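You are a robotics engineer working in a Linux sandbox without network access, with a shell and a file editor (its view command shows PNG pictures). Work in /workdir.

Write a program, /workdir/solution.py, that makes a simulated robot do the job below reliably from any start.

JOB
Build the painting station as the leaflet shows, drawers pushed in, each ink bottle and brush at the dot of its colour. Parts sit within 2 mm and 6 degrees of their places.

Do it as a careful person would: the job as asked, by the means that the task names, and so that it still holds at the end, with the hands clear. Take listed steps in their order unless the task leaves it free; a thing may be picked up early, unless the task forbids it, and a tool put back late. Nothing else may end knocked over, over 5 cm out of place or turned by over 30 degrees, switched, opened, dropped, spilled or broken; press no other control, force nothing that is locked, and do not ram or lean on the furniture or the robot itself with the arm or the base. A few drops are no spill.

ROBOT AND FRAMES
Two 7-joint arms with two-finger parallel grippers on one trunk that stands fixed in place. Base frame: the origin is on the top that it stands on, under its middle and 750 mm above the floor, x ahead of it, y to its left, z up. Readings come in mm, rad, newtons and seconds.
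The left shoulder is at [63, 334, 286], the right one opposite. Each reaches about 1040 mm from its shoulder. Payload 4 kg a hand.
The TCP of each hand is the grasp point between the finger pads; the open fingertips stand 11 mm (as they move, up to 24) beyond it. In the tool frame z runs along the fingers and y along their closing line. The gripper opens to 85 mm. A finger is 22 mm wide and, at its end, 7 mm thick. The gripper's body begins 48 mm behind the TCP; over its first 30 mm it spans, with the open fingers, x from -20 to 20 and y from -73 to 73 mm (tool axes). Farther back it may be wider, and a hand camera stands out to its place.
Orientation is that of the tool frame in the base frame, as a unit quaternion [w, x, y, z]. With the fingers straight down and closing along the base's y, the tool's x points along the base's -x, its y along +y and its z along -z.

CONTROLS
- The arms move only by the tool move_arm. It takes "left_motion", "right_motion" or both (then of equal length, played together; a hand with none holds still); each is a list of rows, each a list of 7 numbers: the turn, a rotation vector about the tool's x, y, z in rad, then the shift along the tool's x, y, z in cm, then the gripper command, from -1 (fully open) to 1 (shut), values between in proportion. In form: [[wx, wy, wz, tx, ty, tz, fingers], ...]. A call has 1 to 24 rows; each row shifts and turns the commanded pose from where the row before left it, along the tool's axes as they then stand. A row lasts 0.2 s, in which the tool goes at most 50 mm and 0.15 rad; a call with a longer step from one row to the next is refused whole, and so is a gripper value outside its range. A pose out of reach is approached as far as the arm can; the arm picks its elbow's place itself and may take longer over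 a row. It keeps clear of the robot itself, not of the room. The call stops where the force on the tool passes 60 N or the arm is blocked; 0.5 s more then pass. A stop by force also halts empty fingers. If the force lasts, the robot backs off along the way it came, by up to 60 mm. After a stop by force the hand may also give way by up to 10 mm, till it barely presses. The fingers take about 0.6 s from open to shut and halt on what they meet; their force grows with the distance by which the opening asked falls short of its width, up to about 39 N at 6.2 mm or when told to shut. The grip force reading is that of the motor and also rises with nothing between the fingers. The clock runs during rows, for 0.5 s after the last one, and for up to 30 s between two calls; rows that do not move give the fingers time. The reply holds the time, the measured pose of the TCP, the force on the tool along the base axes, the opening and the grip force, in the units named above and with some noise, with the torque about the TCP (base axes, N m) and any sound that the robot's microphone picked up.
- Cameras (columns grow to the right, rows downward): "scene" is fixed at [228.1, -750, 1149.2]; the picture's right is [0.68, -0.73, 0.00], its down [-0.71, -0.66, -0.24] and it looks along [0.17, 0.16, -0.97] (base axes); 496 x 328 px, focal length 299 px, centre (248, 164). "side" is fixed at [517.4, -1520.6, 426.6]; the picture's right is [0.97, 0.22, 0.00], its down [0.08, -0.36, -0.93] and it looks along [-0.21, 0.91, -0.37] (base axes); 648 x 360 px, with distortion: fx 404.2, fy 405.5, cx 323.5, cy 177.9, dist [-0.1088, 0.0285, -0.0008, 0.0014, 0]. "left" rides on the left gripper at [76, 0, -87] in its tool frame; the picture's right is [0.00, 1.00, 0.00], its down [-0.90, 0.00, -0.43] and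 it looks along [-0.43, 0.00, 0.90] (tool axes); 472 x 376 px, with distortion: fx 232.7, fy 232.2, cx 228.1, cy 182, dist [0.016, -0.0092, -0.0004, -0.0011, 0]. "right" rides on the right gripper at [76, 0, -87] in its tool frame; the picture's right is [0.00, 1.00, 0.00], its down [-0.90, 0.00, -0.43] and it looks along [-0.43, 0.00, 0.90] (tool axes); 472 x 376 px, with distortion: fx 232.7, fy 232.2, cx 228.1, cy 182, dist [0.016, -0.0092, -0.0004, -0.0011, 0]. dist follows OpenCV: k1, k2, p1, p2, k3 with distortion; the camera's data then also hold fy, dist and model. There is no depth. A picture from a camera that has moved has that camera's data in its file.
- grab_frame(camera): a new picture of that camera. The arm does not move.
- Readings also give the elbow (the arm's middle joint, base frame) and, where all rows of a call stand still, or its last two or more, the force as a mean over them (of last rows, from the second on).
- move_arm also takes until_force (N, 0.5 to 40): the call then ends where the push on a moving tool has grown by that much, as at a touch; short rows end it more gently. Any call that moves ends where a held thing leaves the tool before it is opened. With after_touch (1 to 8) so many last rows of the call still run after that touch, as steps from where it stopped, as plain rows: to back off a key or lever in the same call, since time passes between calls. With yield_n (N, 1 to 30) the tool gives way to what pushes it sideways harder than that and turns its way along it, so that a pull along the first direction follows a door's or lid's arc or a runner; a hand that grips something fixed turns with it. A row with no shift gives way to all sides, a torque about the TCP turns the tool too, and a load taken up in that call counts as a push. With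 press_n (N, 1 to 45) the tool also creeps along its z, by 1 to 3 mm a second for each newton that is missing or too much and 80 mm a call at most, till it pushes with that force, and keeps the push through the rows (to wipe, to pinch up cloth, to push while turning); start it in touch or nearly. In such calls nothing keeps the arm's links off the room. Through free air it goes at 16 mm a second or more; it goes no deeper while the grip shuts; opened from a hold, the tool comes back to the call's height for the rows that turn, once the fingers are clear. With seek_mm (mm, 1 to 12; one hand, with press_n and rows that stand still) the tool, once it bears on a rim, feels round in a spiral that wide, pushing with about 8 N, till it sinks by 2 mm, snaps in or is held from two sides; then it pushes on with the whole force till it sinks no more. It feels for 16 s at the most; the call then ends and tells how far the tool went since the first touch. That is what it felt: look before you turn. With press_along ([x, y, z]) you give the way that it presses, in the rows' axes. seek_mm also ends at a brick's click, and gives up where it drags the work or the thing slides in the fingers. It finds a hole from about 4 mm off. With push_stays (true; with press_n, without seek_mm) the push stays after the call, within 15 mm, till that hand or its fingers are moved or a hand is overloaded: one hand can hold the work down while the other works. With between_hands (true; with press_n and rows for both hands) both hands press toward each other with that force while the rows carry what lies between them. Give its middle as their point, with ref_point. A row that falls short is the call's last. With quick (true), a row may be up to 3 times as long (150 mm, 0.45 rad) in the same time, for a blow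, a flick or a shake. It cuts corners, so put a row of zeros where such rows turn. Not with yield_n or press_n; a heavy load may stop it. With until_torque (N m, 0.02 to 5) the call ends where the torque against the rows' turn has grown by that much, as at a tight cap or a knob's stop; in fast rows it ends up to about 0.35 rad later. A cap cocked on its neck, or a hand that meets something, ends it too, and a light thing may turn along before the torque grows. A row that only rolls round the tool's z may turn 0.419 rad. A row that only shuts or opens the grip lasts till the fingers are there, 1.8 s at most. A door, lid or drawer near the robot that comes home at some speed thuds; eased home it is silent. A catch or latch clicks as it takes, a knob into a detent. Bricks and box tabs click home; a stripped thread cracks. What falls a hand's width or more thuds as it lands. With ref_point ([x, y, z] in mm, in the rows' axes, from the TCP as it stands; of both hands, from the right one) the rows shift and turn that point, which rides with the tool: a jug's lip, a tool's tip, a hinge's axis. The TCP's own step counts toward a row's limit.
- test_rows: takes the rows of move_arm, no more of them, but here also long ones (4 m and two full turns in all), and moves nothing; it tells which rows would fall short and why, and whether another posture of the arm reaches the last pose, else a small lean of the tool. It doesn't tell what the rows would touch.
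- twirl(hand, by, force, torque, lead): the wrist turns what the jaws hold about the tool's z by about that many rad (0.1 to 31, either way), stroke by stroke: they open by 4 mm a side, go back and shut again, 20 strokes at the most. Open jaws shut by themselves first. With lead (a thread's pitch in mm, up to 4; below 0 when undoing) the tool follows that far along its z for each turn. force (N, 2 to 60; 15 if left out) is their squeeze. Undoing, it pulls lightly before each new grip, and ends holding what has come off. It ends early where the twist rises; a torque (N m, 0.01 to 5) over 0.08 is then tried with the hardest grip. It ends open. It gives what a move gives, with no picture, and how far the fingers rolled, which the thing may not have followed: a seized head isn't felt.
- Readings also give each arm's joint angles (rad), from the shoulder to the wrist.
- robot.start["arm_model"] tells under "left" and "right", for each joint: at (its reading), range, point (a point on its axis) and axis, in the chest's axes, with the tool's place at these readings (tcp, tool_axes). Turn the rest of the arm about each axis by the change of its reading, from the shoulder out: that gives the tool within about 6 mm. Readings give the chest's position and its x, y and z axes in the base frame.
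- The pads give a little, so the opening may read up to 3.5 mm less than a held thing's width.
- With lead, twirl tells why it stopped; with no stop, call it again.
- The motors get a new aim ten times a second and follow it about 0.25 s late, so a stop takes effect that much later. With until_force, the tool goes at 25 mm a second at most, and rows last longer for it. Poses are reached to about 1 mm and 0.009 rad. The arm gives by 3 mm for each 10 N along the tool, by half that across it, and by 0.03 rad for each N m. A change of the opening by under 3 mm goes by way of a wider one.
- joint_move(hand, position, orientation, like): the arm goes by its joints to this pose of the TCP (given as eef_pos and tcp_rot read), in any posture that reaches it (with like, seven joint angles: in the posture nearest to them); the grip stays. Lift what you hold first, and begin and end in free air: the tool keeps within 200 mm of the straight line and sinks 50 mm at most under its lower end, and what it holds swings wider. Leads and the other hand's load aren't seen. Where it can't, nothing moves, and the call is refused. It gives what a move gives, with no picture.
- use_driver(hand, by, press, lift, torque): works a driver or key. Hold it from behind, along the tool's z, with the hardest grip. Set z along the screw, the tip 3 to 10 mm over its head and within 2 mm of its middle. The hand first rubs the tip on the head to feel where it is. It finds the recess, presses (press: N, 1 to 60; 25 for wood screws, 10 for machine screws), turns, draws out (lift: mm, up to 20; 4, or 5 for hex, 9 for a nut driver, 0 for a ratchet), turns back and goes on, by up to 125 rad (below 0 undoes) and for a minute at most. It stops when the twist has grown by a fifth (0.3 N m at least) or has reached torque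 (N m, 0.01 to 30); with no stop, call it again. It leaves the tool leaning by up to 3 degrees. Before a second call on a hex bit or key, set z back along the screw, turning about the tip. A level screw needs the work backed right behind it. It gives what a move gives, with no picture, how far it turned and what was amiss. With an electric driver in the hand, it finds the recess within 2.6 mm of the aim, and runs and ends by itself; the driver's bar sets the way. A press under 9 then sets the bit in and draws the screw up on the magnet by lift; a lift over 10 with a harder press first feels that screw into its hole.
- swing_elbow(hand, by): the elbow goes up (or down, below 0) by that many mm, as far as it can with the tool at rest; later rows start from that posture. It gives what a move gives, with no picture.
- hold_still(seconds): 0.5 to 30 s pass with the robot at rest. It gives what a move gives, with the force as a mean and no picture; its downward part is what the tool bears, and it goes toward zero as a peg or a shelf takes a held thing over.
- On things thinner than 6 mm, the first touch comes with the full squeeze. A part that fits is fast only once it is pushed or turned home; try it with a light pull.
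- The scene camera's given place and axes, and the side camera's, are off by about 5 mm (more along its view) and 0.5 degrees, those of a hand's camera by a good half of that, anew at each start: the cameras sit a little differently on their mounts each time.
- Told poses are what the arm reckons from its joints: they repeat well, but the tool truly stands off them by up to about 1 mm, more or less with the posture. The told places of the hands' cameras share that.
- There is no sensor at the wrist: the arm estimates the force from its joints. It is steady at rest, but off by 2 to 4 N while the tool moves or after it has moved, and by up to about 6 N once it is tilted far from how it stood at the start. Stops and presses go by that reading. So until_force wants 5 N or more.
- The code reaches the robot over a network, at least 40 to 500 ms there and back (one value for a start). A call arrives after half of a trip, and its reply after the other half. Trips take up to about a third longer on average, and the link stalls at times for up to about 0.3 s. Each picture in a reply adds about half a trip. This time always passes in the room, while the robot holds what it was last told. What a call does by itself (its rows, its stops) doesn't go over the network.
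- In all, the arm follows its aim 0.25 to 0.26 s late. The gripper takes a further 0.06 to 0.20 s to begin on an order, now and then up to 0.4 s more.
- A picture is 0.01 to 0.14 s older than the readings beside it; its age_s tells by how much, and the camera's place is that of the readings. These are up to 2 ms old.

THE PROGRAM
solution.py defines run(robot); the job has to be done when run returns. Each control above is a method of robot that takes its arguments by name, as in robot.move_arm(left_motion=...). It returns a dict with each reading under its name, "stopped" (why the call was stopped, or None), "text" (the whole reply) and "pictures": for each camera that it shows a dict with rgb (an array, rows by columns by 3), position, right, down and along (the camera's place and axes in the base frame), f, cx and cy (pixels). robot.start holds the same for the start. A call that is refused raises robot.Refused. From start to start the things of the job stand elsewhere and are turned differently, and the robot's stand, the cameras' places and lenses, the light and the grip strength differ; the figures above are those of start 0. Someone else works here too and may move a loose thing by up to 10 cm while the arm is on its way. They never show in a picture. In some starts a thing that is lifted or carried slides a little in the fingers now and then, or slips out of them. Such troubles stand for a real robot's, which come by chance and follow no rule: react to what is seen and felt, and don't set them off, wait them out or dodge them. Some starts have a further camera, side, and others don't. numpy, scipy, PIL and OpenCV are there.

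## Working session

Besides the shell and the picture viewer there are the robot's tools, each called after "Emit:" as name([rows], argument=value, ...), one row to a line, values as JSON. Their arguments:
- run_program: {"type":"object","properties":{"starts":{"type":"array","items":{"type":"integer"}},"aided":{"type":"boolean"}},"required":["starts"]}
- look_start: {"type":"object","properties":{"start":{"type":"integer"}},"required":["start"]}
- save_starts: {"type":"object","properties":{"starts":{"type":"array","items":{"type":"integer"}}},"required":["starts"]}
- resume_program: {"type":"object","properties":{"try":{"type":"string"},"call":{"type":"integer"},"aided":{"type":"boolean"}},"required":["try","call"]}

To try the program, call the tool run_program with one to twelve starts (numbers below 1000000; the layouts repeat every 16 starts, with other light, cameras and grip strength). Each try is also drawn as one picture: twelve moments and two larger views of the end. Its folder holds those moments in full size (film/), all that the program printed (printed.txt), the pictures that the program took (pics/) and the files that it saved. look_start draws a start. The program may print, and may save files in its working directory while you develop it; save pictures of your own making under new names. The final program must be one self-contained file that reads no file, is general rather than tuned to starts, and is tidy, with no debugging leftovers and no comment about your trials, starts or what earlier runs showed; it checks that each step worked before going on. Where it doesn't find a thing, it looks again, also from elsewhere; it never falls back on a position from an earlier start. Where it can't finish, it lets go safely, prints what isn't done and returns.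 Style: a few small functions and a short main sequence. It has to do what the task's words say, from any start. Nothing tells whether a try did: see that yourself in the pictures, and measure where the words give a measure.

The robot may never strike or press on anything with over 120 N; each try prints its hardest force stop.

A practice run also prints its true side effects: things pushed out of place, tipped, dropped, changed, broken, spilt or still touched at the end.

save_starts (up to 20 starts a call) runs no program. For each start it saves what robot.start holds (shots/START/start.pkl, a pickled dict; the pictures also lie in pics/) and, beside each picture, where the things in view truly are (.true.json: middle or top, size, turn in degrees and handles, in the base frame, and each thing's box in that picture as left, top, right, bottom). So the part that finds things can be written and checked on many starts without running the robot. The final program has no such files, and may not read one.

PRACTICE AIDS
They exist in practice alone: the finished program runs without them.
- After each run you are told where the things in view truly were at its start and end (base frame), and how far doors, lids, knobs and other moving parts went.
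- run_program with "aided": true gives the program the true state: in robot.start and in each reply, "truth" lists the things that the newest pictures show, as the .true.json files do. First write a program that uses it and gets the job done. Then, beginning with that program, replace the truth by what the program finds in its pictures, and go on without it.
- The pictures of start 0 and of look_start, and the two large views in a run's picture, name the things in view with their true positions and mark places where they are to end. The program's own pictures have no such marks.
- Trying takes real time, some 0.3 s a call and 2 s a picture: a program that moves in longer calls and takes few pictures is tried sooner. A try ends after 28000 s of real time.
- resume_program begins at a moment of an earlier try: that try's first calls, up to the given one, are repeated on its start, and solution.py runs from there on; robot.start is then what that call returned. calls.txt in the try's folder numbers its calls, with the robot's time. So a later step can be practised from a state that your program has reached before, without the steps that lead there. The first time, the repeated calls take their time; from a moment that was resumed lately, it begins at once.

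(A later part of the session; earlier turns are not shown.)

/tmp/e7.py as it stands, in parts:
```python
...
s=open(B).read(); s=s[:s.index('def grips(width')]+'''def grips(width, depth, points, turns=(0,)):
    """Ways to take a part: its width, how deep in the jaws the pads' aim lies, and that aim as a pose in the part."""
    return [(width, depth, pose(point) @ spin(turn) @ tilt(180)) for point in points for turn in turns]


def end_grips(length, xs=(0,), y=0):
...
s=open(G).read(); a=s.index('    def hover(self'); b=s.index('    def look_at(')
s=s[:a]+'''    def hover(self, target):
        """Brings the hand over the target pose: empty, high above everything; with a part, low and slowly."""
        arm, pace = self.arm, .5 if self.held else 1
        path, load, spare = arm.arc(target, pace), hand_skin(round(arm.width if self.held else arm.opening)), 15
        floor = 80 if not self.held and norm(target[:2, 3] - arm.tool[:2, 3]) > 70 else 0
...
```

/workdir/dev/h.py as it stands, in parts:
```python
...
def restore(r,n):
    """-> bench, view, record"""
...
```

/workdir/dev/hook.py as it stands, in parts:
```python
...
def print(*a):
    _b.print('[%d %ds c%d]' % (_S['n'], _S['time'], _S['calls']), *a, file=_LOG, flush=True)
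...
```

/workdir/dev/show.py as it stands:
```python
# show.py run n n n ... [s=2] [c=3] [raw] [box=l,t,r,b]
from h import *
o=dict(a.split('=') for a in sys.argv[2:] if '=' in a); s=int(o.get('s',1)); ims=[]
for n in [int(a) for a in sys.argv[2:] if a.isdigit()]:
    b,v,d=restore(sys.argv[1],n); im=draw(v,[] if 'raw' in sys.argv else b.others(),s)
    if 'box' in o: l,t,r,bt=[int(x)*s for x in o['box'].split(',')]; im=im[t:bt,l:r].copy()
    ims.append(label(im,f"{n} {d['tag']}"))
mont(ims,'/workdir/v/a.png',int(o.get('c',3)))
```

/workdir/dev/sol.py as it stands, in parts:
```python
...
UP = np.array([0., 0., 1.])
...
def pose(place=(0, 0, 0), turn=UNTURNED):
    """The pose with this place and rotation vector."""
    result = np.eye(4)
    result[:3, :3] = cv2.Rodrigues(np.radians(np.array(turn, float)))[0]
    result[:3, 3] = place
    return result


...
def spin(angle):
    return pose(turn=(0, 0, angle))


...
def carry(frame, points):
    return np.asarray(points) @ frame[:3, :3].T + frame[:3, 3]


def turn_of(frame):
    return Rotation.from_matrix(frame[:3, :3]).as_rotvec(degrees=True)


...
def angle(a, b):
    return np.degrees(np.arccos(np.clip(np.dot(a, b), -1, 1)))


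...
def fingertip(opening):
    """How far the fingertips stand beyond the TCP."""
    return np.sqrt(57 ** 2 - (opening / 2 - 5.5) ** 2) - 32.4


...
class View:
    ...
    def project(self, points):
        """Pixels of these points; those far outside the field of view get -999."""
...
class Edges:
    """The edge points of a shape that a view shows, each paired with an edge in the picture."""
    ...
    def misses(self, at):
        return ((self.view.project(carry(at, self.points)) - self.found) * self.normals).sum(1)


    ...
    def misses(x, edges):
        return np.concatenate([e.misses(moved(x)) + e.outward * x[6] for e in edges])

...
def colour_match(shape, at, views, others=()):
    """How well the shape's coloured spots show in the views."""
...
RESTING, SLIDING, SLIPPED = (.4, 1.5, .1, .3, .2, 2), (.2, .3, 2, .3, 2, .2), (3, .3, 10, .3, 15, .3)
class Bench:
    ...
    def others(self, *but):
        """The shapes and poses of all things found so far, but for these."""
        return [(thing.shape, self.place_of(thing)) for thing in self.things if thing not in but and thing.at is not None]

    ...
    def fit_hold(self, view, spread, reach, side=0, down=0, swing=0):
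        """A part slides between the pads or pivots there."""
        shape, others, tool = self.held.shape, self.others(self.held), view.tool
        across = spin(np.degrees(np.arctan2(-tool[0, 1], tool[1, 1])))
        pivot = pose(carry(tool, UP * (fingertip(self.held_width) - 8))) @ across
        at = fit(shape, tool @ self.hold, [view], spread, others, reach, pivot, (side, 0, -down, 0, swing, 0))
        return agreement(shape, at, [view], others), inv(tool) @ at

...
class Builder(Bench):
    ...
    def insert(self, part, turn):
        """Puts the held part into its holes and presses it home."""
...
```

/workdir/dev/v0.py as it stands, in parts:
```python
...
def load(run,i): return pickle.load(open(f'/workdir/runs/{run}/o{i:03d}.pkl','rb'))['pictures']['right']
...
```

View /workdir/v/a.png

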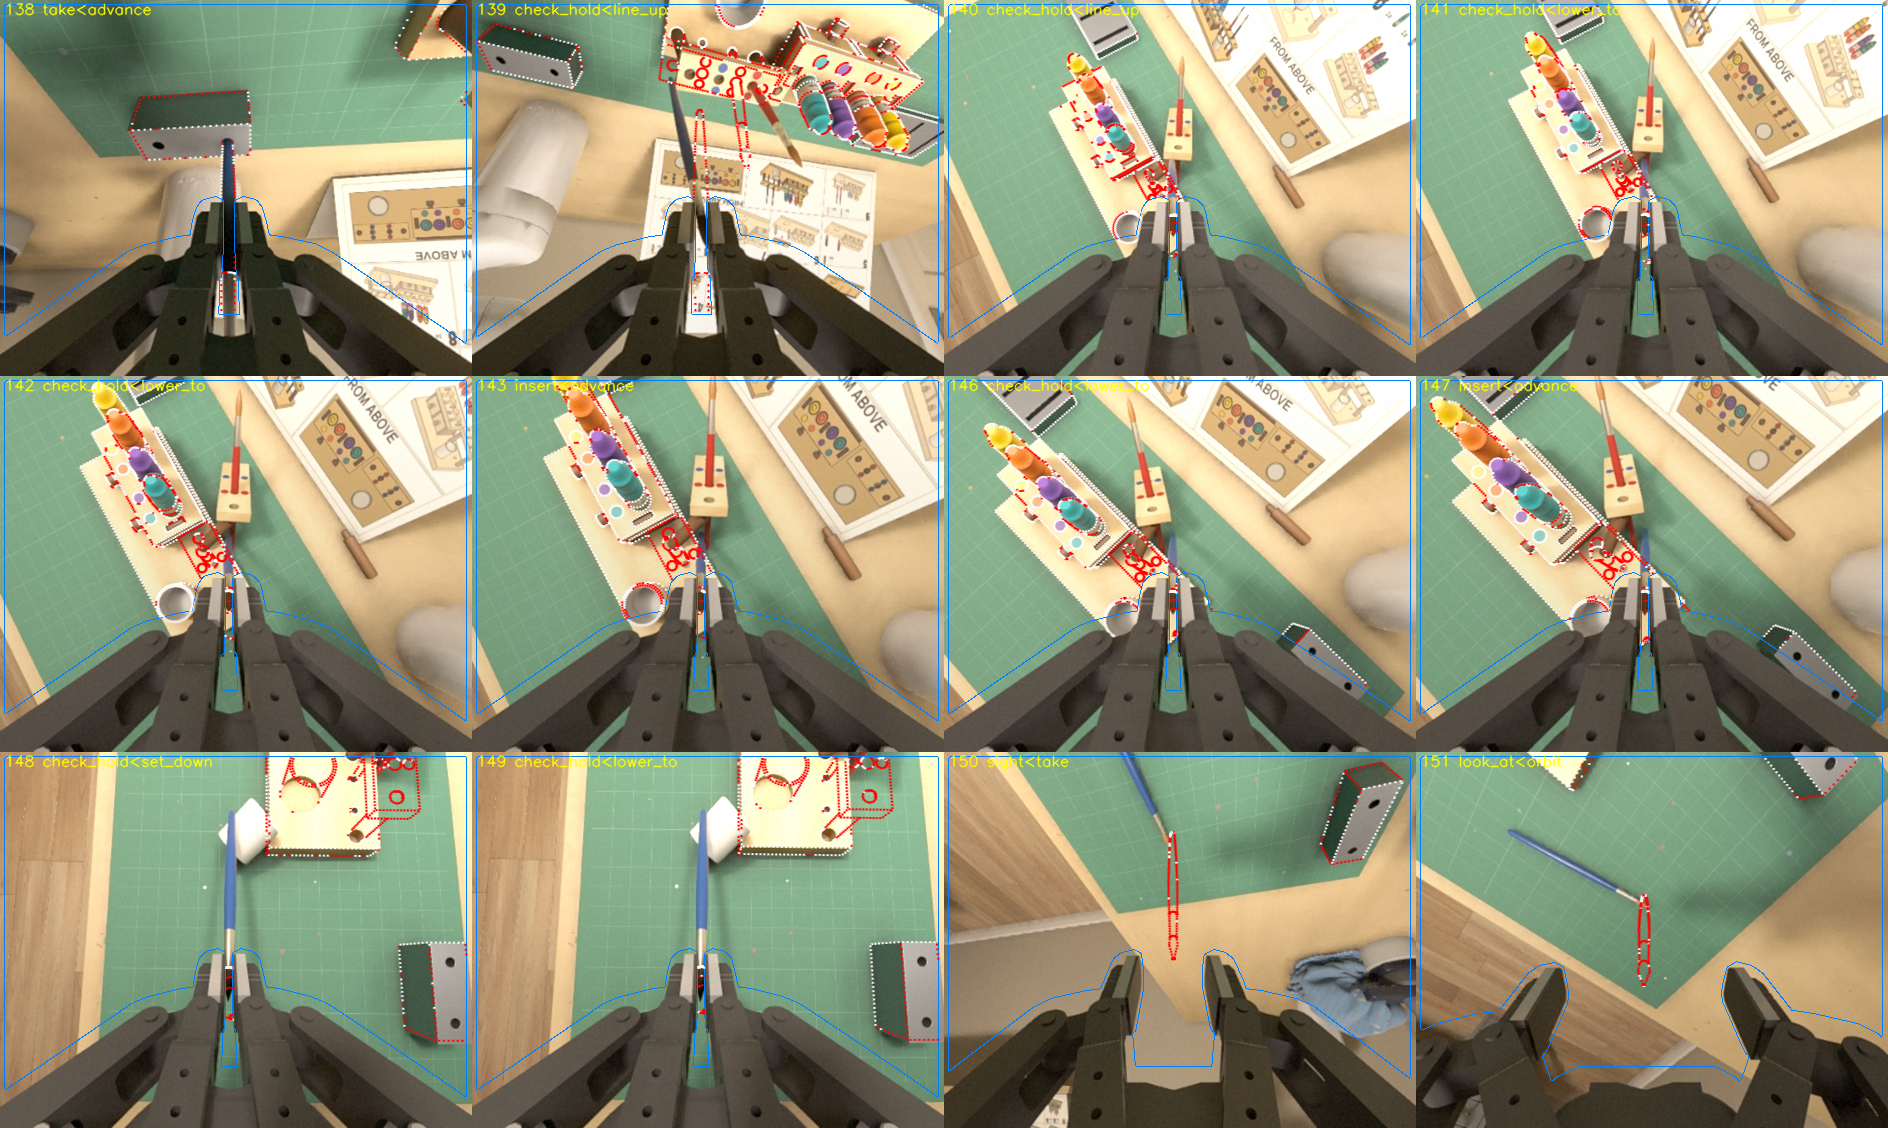

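```bash
cd /workdir/dev && python show.py 021_start78 158 159 160 161 162 163 164 165 166 c=3 s=2 box=110,60,370,290 && grep -n "" ../runs/021_start78/log.txt | sed -n '/\[158 /,/\[168 /p' | cut -c1-150
```

```text
235:[158 1110s c441]    plan teal bottle [ 450.3 -837.3    9. ] score 0.73 cost 1.3 tilt 0/0
236:[159 1118s c445]    hold [ 0.17  0.16 -0.02] [ 0.4  0.1 -0.3] agree 0.75
237:[160 1131s c449]    hold [ 0.48  0.08 -1.38] [-0.1  0.9  0. ] agree 0.36
238:[160 1131s c449]    slid: [ 5.5 -0.  16.7] [ -0.2 -27.2  -0.3] agree 0.82
239:[160 1131s c449] teal bottle: it has shifted in the fingers
240:[161 1152s c455]    hold [ 3.23 -0.06 -0.78] [0.  3.1 0. ] agree 0.55
241:[161 1152s c455]    slid: [-0.6  0.1 -3.7] [-0.  -1.5  0. ] agree 0.84
242:[161 1152s c455]    goal [-0.22 -0.86  0.03] [ 0.  0. -0.] agree 0.76
243:[162 1156s c457]    hold [ 0.27 -0.07  1.45] [-0.   0.6 -0. ] agree 0.82
244:[162 1156s c457]    goal [-0.04 -0.15 -0.01] [ 0.1  0.1 -0.1] agree 0.75
245:[163 1158s c459]    hold [ 2.16  0.02 -1.62] [-0.   1.2 -0. ] agree 0.70
246:[163 1158s c459]    slid: [ 3.8 -0.  -6. ] [-0.1  0.7 -0. ] agree 0.83
247:[163 1158s c459]    goal [-2.33  0.36  0.27] [ 0.   0.1 -0.2] agree 0.74
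248:[163 1160s c460]    seat [ 3.97 -0.41 21.97] [-0.1 -0.   0.2] True
249:[163 1162s c461]    feel: stopped in row 2 (right hand): it sank and bears again, or is held from two sides; the commanded pose is now the measure
250:[164 1162s c462]    hold [-0.37  0.02 -0.41] [ 0. -1.  0.] agree 0.50
251:[164 1162s c462]    seat [ 9.48 -1.03 16.82] [-0.4 -0.1  0. ] True
252:[164 1162s c462] teal bottle: it did not go in
253:[165 1167s c466]    hold [ 1.26 -0.01 -1.1 ] [-0.   0.9 -0. ] agree 0.79
254:[165 1167s c466]    goal [-1.7  -0.13  0.06] [0.  0.  0.2] agree 0.75
255:[166 1170s c468]    hold [-0.49 -0.05 -0.73] [ 0.  -1.1  0. ] agree 0.49
256:[166 1170s c468]    slid: [  6.5  -0.2 -12.1] [ 0.2 -0.1  0.1] agree 0.84
257:[166 1170s c468]    goal [-1.97  0.19  0.18] [0.  0.1 0. ] agree 0.80
258:[166 1173s c469] teal bottle: it met something on the way down
259:[166 1176s c471]    relay
260:[167 1198s c473]    hold [ 1.16 -0.15 -3.76] [ 0.  -0.7 -0. ] agree 0.84
261:[168 1201s c475]    hold [ 0.51  0.06 -0.93] [ 0.  -0.1  0. ] agree 0.80
```

View /workdir/v/a.png

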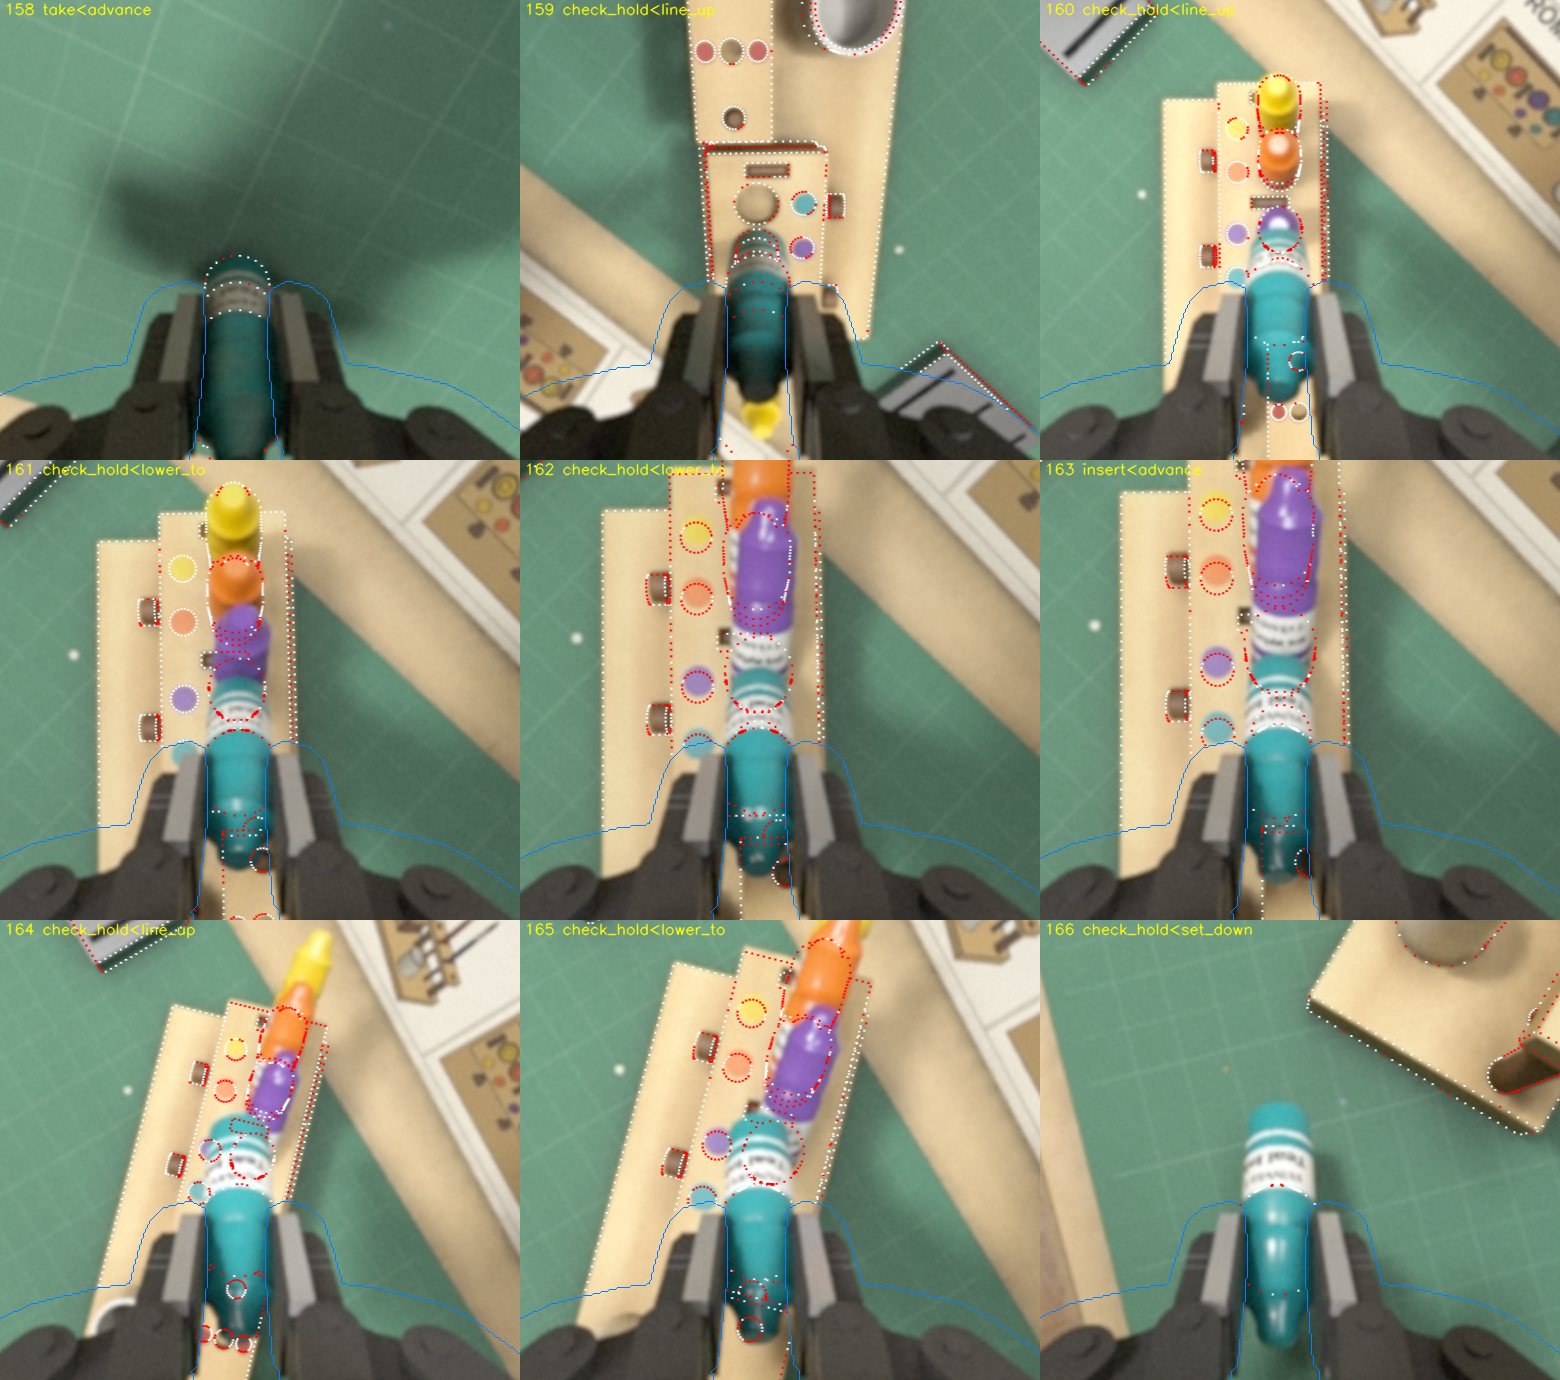

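```bash
cd /workdir/dev && cat > t39.py <<'EOF'
# index of all free-hanging hold views with the true pose of the held part
from h import *
out=[]
for run in sorted(glob.glob('/workdir/runs/0[12]*')):
    r=os.path.basename(run)
    if r<'019': continue
    for f in sorted(glob.glob(run+'/v*.pkl')):
        d=pickle.load(open(f,'rb')); s=d['state']
        if s['held'] is None or not d['tag'].startswith(('check_hold','line_up','set_down')) or not d['truth']: continue
        n=int(f[-7:-4]); b,v,d=restore(r,n); p=b.held
        if abs(s['width']-s['held_width'])>3.5: continue
        est=v.tool@b.hold; c=carry(est,p.shape.middle)
        T=[t for t in d['truth'] if all(w in t['name'] for w in p.name.split())]
        if not T: continue
        t=min(T,key=lambda t:norm(c-t['centre']))
        if norm(c-t['centre'])>60: continue
        e=carry(inv(v.tool),t['centre'])-carry(b.hold,p.shape.middle)
        out.append((r,n,p.name,d['tag'],e,t['tilt'],angle(est[:3,2],UP),t))
pickle.dump(out,open('holds.pkl','wb')); print(len(out))
print(out[0][-1])
for r,n,name,tag,e,tt,te,t in out:
    if norm(e)>3.5 or abs(tt-te)>3: print(r,n,name,tag[-8:],e.round(1),tt,round(te))
EOF
python t39.py
```

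```text
512
{'name': 'station upright', 'centre': [410.0, -684.0, 141.0], 'size': [6.0, 56.0, 54.0], 'yaw': 47.0, 'tilt': 2, 'foot_top_z': [114.0, 168.0]}
021_start65 28 upright set_down [ 1.1  0.5 -0.1] 87 90
021_start65 29 upright lower_to [ 0.6  0.  -0.2] 86 90
021_start69 28 upright <line_up [-0.9  0.8  6. ] 0 0
021_start69 78 rail set_down [-0.  -0.8  1.1] 0 180
021_start69 93 water pot <line_up [ 4.8  0.6 12.9] 12 0
021_start70 34 upright <line_up [0.1 0.  5.8] 0 0
021_start70 66 post <line_up [ 2.9  0.4 15.8] 1 0
021_start70 105 yellow bottle <line_up [ 3.1  0.1 -5.1] 3 1
021_start70 139 purple bottle <line_up [ 3.3 -0.  -4.8] 1 1
021_start78 14 upright <line_up [ 1.1 -0.4  4.5] 0 0
021_start78 147 purple bottle <line_up [ 3.3 -0.2 -2.6] 1 1
021_start78 159 teal bottle <line_up [ 2.4 -1.  17.8] 1 1
021_start78 160 teal bottle <line_up [-2.9  0.8  2.1] 27 0
021_start78 161 teal bottle lower_to [-0.6  0.8  5. ] 35 0
021_start78 162 teal bottle lower_to [0.3 0.9 3.7] 40 0
021_start78 164 teal bottle <line_up [-2.   0.6  9.6] 49 0
021_start78 165 teal bottle lower_to [-3.8  0.2 11. ] 49 0
021_start78 166 teal bottle set_down [-9.2  0.5 22.3] 57 0
021_start78 167 teal bottle lower_to [-11.    0.9  26. ] 58 0
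021_start78 175 teal bottle <line_up [ 3.5  0.  -4.8] 3 1
```

```bash
cd /workdir/dev && cat > t40.py <<'EOF'
# candidates of the hold tracker for all indexed views, with the prior as it was and as if it had slid
from h import *
H=pickle.load(open('holds.pkl','rb')); part=int(sys.argv[1]); rng=np.random.default_rng(part); out=[]
def feats(shape,at,v,others):
    e=Edges(v,shape,at,others,2); 
    if len(e.points)==0: return np.zeros((0,3))
    idx=[np.flatnonzero((shape.points==p).all(1))[0] for p in e.points]
    P=carry(at,e.points); L=norm(v.project(P+shape.tangents[idx]@at[:3,:3].T)-v.project(P),axis=1)
    return np.c_[L,np.sqrt(e.weights)*np.exp(-.5*e.misses(at)**2),e.outward!=0].astype(np.float32)
for k,(r,n,name,tag,e,tt,te,t) in enumerate(H):
    odd=norm(e)>3.5
    if k%2!=part or not (odd or tag.endswith('<line_up') or k%6<2): continue
    b,v,d=restore(r,n); p=b.held; O=b.others(p); hold0=b.hold
    if r=='021_start78' and n>159 and n<170: hold0=restore(r,159)[0].hold
    for mode in ('as is',) if odd else ('as is','slid'):
        b.hold=hold0
        if mode=='slid':
            tool=v.tool; across=spin(np.degrees(np.arctan2(-tool[0,1],tool[1,1]))); pivot=pose(carry(tool,UP*(fingertip(b.held_width)-8)))@across
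            b.hold=inv(tool)@pivot@inv(pose((rng.uniform(-3,3),0,-rng.uniform(4,18)),(0,rng.uniform(-14,14),0)))@inv(pivot)@tool@hold0
        C=[]
        for g in [None,*itertools.product([0],(0,6,12,18),range(-24,25,8))]:
            val,hd=b.fit_hold(v,SLIDING,6) if g is None else b.fit_hold(v,SLIPPED,8,*g)
            at=v.tool@hd; dd=hd@inv(b.hold); mv=carry(dd,[0,0,fingertip(b.held_width)-8])-[0,0,fingertip(b.held_width)-8]
            C.append(dict(val=val,err=carry(at,p.shape.middle)-t['centre'],dtilt=abs(min(angle(at[:3,2],UP),angle(at[:3,2],-UP))-t['tilt']),foot=carry(inv(v.tool@hold0)@at,[0,0,0]),swing=turn_of(dd)[1],move=v.tool[:3,:3]@mv,f=feats(p.shape,at,v,O),col=colour_match(p.shape,at,[v],O)))
        out.append((r,n,name,mode,odd,C))
pickle.dump(out,open(f'cand{part}.pkl','wb')); print(len(out))
EOF
time (python t40.py 0 & python t40.py 1; wait)
```

```text
248
255
real	3m2.582s
user	6m0.967s
sys	0m0.194s
```

```bash
cd /workdir/dev && cat > t41.py <<'EOF'
import pickle,numpy as np,collections,itertools
from numpy.linalg import norm
np.set_printoptions(precision=1,suppress=True)
D=pickle.load(open('cand0.pkl','rb'))+pickle.load(open('cand1.pkl','rb'))
D=[d for d in D if not(d[0]=='021_start78' and 160<=d[1]<170)]
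def bad(c): return norm(c['err'])>3.2 or c['dtilt']>3.5
def llr(c,k): f=c['f']; return (f[:,0]*(f[:,1]-k)).sum()
def ev(name,S,show=False):
    n=collections.Counter(); L=[]
    for r,i,nm,mode,odd,C in D:
        s=S(C); c=C[int(np.argmax(s))]; reach=any(not bad(x) for x in C)
        key='odd' if odd else mode; n[key,'all']+=1; n[key,'unreach']+=not reach
        if bad(c): n[key,'bad']+=1; n[key,'gross']+=norm(c['err'])>7 or c['dtilt']>8; L.append((r[4:],i,nm,mode,reach,c['err'],round(c['dtilt']),round(c['swing']),round(c['val'],2)))
    print(name,{k:'%d/%d/%d of %d'%(n[k,'bad'],n[k,'gross'],n[k,'unreach'],n[k,'all']) for k in ('as is','slid','odd')})
    if show:
        for l in L: print('   ',*l)
if __name__=='__main__':
  ev('ratio',lambda C:[c['val']+.12*(k==0) for k,c in enumerate(C)])
  for k0 in (.2,.35,.5):
    for bonus in (0,.08,.15):
      for sw in (0,.002,.005):
        def S(C):
            tot=np.median([c['f'][:,0].sum() for c in C])
            return [llr(c,k0)/tot+bonus*(k==0)-sw*abs(c['swing']) for k,c in enumerate(C)]
        ev(f'llr {k0} {bonus} {sw}',S)
  for bonus in (.05,.12):
    for sw in (.002,.005): ev(f'ratio {bonus} {sw}',lambda C:[c['val']+bonus*(k==0)-sw*abs(c['swing']) for k,c in enumerate(C)])
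EOF
python t41.py
```

```text
ratio {'as is': '0/0/0 of 243', 'slid': '11/6/1 of 243', 'odd': '1/1/0 of 10'}
llr 0.2 0 0 {'as is': '9/2/0 of 243', 'slid': '10/2/1 of 243', 'odd': '0/0/0 of 10'}
llr 0.2 0 0.002 {'as is': '8/1/0 of 243', 'slid': '12/2/1 of 243', 'odd': '0/0/0 of 10'}
llr 0.2 0 0.005 {'as is': '7/0/0 of 243', 'slid': '12/3/1 of 243', 'odd': '0/0/0 of 10'}
llr 0.2 0.08 0 {'as is': '2/0/0 of 243', 'slid': '12/4/1 of 243', 'odd': '0/0/0 of 10'}
llr 0.2 0.08 0.002 {'as is': '2/0/0 of 243', 'slid': '14/4/1 of 243', 'odd': '0/0/0 of 10'}
llr 0.2 0.08 0.005 {'as is': '1/0/0 of 243', 'slid': '15/6/1 of 243', 'odd': '0/0/0 of 10'}
llr 0.2 0.15 0 {'as is': '0/0/0 of 243', 'slid': '16/7/1 of 243', 'odd': '1/0/0 of 10'}
llr 0.2 0.15 0.002 {'as is': '0/0/0 of 243', 'slid': '18/7/1 of 243', 'odd': '1/0/0 of 10'}
llr 0.2 0.15 0.005 {'as is': '0/0/0 of 243', 'slid': '18/8/1 of 243', 'odd': '1/0/0 of 10'}
llr 0.35 0 0 {'as is': '8/1/0 of 243', 'slid': '9/1/1 of 243', 'odd': '0/0/0 of 10'}
llr 0.35 0 0.002 {'as is': '7/0/0 of 243', 'slid': '11/1/1 of 243', 'odd': '0/0/0 of 10'}
llr 0.35 0 0.005 {'as is': '6/0/0 of 243', 'slid': '11/2/1 of 243', 'odd': '0/0/0 of 10'}
llr 0.35 0.08 0 {'as is': '2/0/0 of 243', 'slid': '11/3/1 of 243', 'odd': '0/0/0 of 10'}
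llr 0.35 0.08 0.002 {'as is': '2/0/0 of 243', 'slid': '14/4/1 of 243', 'odd': '0/0/0 of 10'}
llr 0.35 0.08 0.005 {'as is': '2/0/0 of 243', 'slid': '14/5/1 of 243', 'odd': '0/0/0 of 10'}
llr 0.35 0.15 0 {'as is': '0/0/0 of 243', 'slid': '15/5/1 of 243', 'odd': '1/0/0 of 10'}
llr 0.35 0.15 0.002 {'as is': '0/0/0 of 243', 'slid': '17/6/1 of 243', 'odd': '1/0/0 of 10'}
llr 0.35 0.15 0.005 {'as is': '0/0/0 of 243', 'slid': '17/7/1 of 243', 'odd': '1/0/0 of 10'}
llr 0.5 0 0 {'as is': '7/0/0 of 243', 'slid': '9/1/1 of 243', 'odd': '0/0/0 of 10'}
llr 0.5 0 0.002 {'as is': '6/0/0 of 243', 'slid': '9/1/1 of 243', 'odd': '0/0/0 of 10'}
llr 0.5 0 0.005 {'as is': '3/0/0 of 243', 'slid': '10/2/1 of 243', 'odd': '0/0/0 of 10'}
llr 0.5 0.08 0 {'as is': '2/0/0 of 243', 'slid': '12/4/1 of 243', 'odd': '0/0/0 of 10'}
llr 0.5 0.08 0.002 {'as is': '2/0/0 of 243', 'slid': '12/4/1 of 243', 'odd': '0/0/0 of 10'}
llr 0.5 0.08 0.005 {'as is': '1/0/0 of 243', 'slid': '13/5/1 of 243', 'odd': '0/0/0 of 10'}
llr 0.5 0.15 0 {'as is': '0/0/0 of 243', 'slid': '15/5/1 of 243', 'odd': '1/0/0 of 10'}
llr 0.5 0.15 0.002 {'as is': '0/0/0 of 243', 'slid': '15/5/1 of 243', 'odd': '1/0/0 of 10'}
llr 0.5 0.15 0.005 {'as is': '0/0/0 of 243', 'slid': '16/7/1 of 243', 'odd': '0/0/0 of 10'}
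ratio 0.05 0.002 {'as is': '2/0/0 of 243', 'slid': '8/4/1 of 243', 'odd': '1/1/0 of 10'}
ratio 0.05 0.005 {'as is': '1/0/0 of 243', 'slid': '11/7/1 of 243', 'odd': '0/0/0 of 10'}
ratio 0.12 0.002 {'as is': '0/0/0 of 243', 'slid': '11/6/1 of 243', 'odd': '1/1/0 of 10'}
ratio 0.12 0.005 {'as is': '0/0/0 of 243', 'slid': '14/9/1 of 243', 'odd': '0/0/0 of 10'}
```

```bash
cd /workdir/dev && cat > /tmp/t.py <<'EOF'
import sys; sys.path.insert(0,'/workdir/dev')
from t41 import *
def S(k0,bonus,sw):
    def f(C):
        tot=np.median([c['f'][:,0].sum() for c in C])
        return [llr(c,k0)/tot+bonus*(k==0)-sw*abs(c['swing']) for k,c in enumerate(C)]
    return f
ev('a',S(.5,0,.002),True)
ev('b',S(.5,.15,.002),True)
# margin of the wide search over the unchanged hold
for mode in ('as is','slid'):
    m=[];
    for r,i,nm,md,odd,C in D:
        if md==mode and not odd:
            s=S(.5,0,.002)(C); m.append(max(s)-s[0]) if mode=='as is' or bad(C[0]) else 0
    print(mode,len(m),np.percentile(m,[0,1,5,25,50,75,90,95,99,100]).round(2).tolist())
for r,i,nm,md,odd,C in D:
    if odd: s=S(.5,0,.002)(C); c=C[int(np.argmax(s))]; print(r,i,nm,round(max(s)-s[0],2),c['err'],round(c['dtilt']),c['move'],round(c['swing']))
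EOF
python /tmp/t.py
```

```text
a {'as is': '6/0/0 of 243', 'slid': '9/1/1 of 243', 'odd': '0/0/0 of 10'}
    start64 121 purple bottle slid True [-0.1 -0.8 -4.3] 6 -5 0.82
    start65 85 post as is True [ 3.9 -0.1  1.1] 5 5 0.79
    start70 68 post as is True [-0.1  1.3 -0.3] 5 4 0.79
    start70 68 post slid True [0.  1.6 0.1] 4 13 0.79
    start70 158 red brush as is True [-2.3  2.2 -1.2] 2 1 0.88
    start78 67 post as is True [ 2.1  0.3 -1. ] 8 8 0.76
    start78 67 post slid True [ 0.8  0.4 -2.2] 9 14 0.75
    start65 27 upright as is True [ 0.8  0.2 -0.9] 4 4 0.88
    start65 27 upright slid True [ 0.8  0.2 -0.8] 4 -8 0.88
    start65 132 red brush slid True [3.2 2.1 0.9] 2 11 0.91
    start68 73 post slid True [-2.2  0.5  2.8] 6 -4 0.77
    start68 129 red brush slid False [2.4 2.7 0.8] 1 -15 0.9
    start70 153 teal bottle slid True [1.1 1.8 4.6] 1 -13 0.77
    start78 184 red brush as is True [ 3.5  1.7 -0.6] 3 4 0.8
    start78 184 red brush slid True [ 3.7  1.8 -0.6] 3 -10 0.81
b {'as is': '0/0/0 of 243', 'slid': '15/5/1 of 243', 'odd': '1/0/0 of 10'}
    start54 90 upright slid True [ 2.2 -0.3  3.4] 1 6 0.67
    start64 121 purple bottle slid True [-0.1 -0.8 -4.3] 6 -5 0.82
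    start68 128 red brush slid True [-0.5 -0.7 15.8] 11 -1 0.87
    start70 34 upright as is True [0.1 0.2 5.6] 6 6 0.68
    start70 68 post slid True [0.  1.6 0.1] 4 13 0.79
    start78 67 post slid True [ 0.8  0.4 -2.2] 9 14 0.75
    start54 93 upright slid True [ 2.2 -0.1  3. ] 1 8 0.77
    start65 27 upright slid True [ 0.8  0.2 -0.8] 4 -8 0.88
    start65 104 yellow bottle slid True [1.2 1.  3.3] 1 4 0.77
    start65 132 red brush slid True [3.2 2.1 0.9] 2 11 0.91
    start68 73 post slid True [-2.2  0.5  2.8] 6 -4 0.77
    start68 129 red brush slid False [2.4 2.7 0.8] 1 -15 0.9
    start69 134 red brush slid True [-0.6  0.5 13.1] 7 4 0.76
    start70 153 teal bottle slid True [1.1 1.8 4.6] 1 -13 0.77
    start78 182 red brush slid True [-2.3 -1.2  8.7] 7 5 0.74
    start78 184 red brush slid True [-0.2 -0.2 11.7] 15 2 0.75
as is 243 [0.0, 0.0, 0.0, 0.0, 0.0, 0.01, 0.02, 0.03, 0.08, 0.16]
slid 230 [0.03, 0.06, 0.2, 0.34, 0.47, 0.59, 0.67, 0.71, 0.78, 0.85]
021_start70 34 upright 0.14 [-0.   0.1  0.7] 0 [ 0.1  0.2 -5.1] 0
021_start70 66 post 0.42 [-0.6 -0.3 -0.5] 0 [ -0.    0.2 -16.5] -1
021_start70 105 yellow bottle 0.26 [ 0.  -0.1  0.1] 0 [2.7 0.3 4.9] 3
021_start70 139 purple bottle 0.25 [-0.4 -0.1  0.4] 0 [ 4.9  2.  -0.2] -1
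021_start78 159 teal bottle 0.51 [ 1.  -0.5  1. ] 1 [  2.3   1.8 -16.7] -1
021_start78 175 teal bottle 0.36 [ 0.2 -0.5  0.3] 1 [4.3 3.4 0.7] -3
021_start69 28 upright 0.28 [ 0.8 -0.3 -0. ] 0 [-0.   0.6 -6. ] 0
021_start69 93 water pot 0.7 [ 0.6 -0.4 -0.6] 0 [ -3.   -0.8 -13.6] 12
021_start78 14 upright 0.25 [ 0.1 -0.5  0.2] 0 [ 0.6  0.6 -4.3] 0
021_start78 147 purple bottle 0.17 [-0.4 -0.3  0.5] 0 [3.5 0.8 0. ] 0
```

```bash
cd /workdir/dev && python show.py 021_start70 105 110 115 139 c=4 && cp ../v/a.png ../v/a1.png && python show.py 021_start65 161 166 c=4 && cp ../v/a.png ../v/a2.png && python show.py 021_start66 76 77 78 79 80 c=4 s=2 box=118,40,354,228 raw && python - <<'EOF'
import cv2,numpy as np
a=[cv2.imread('/workdir/v/'+n) for n in ('a1.png','a2.png','a.png')]; w=max(x.shape[1] for x in a)
cv2.imwrite('/workdir/v/a.png',np.vstack([np.pad(x,((0,0),(0,w-x.shape[1]),(0,0))) for x in a]))
EOF
sed -n '/\[75 /,/\[81 /p' ../runs/021_start66/log.txt | cut -c1-150; python - <<'EOF'
import pickle
d=pickle.load(open('/workdir/runs/021_start66/v078.pkl','rb')); print([t for t in d['truth'] if 'post' in t['name']])
EOF
```

```text
[75 547s c216]    goal [-0.23 -0.1  -0.08] [-0. -0.  0.] agree 0.94
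[75 547s c216]    sits [-0.11  0.11 -0.07] [-0.  -0.3 -0. ] 0.84 True
[75 547s c216] post
[75 584s c219]       joint_move [ -6.   9.  -0. 133.  24.  32.  12.]
[76 584s c220]    plan post [ 373.4 -442.2   15.9] score 0.74 cost 16.6 tilt 15/0
[77 611s c224]    hold [-0.05  0.73  0.19] [-0.  0.  0.] agree 0.78
[77 611s c224]    relay
[77 631s c225]       stopped: stopped in row 3 (right hand): the held thing left the tool; the commanded pose is now the measured one
[77 631s c225] post: the arm was stopped (stopped in row 3 (right hand): the held thing left the tool; the commanded pose is now the measured one)
[77 634s c227]    search: post
[81 653s c236]    found: [ 296. -581.   38.] [ 0.  -0.3 -0.9] err 14
[{'name': 'rail post', 'centre': [295.0, -570.0, 47.0], 'size': [14.0, 14.0, 68.0], 'yaw': -166.0, 'tilt': 0, 'foot_top_z': [13.0, 81.0]}, {'name': 'rail post', 'centre': [343.0, -458.0, 16.0], 'size': [14.0, 14.0, 68.0], 'yaw': 113.0, 'tilt': 90, 'foot_top_z': [6.0, 26.0]}]
```

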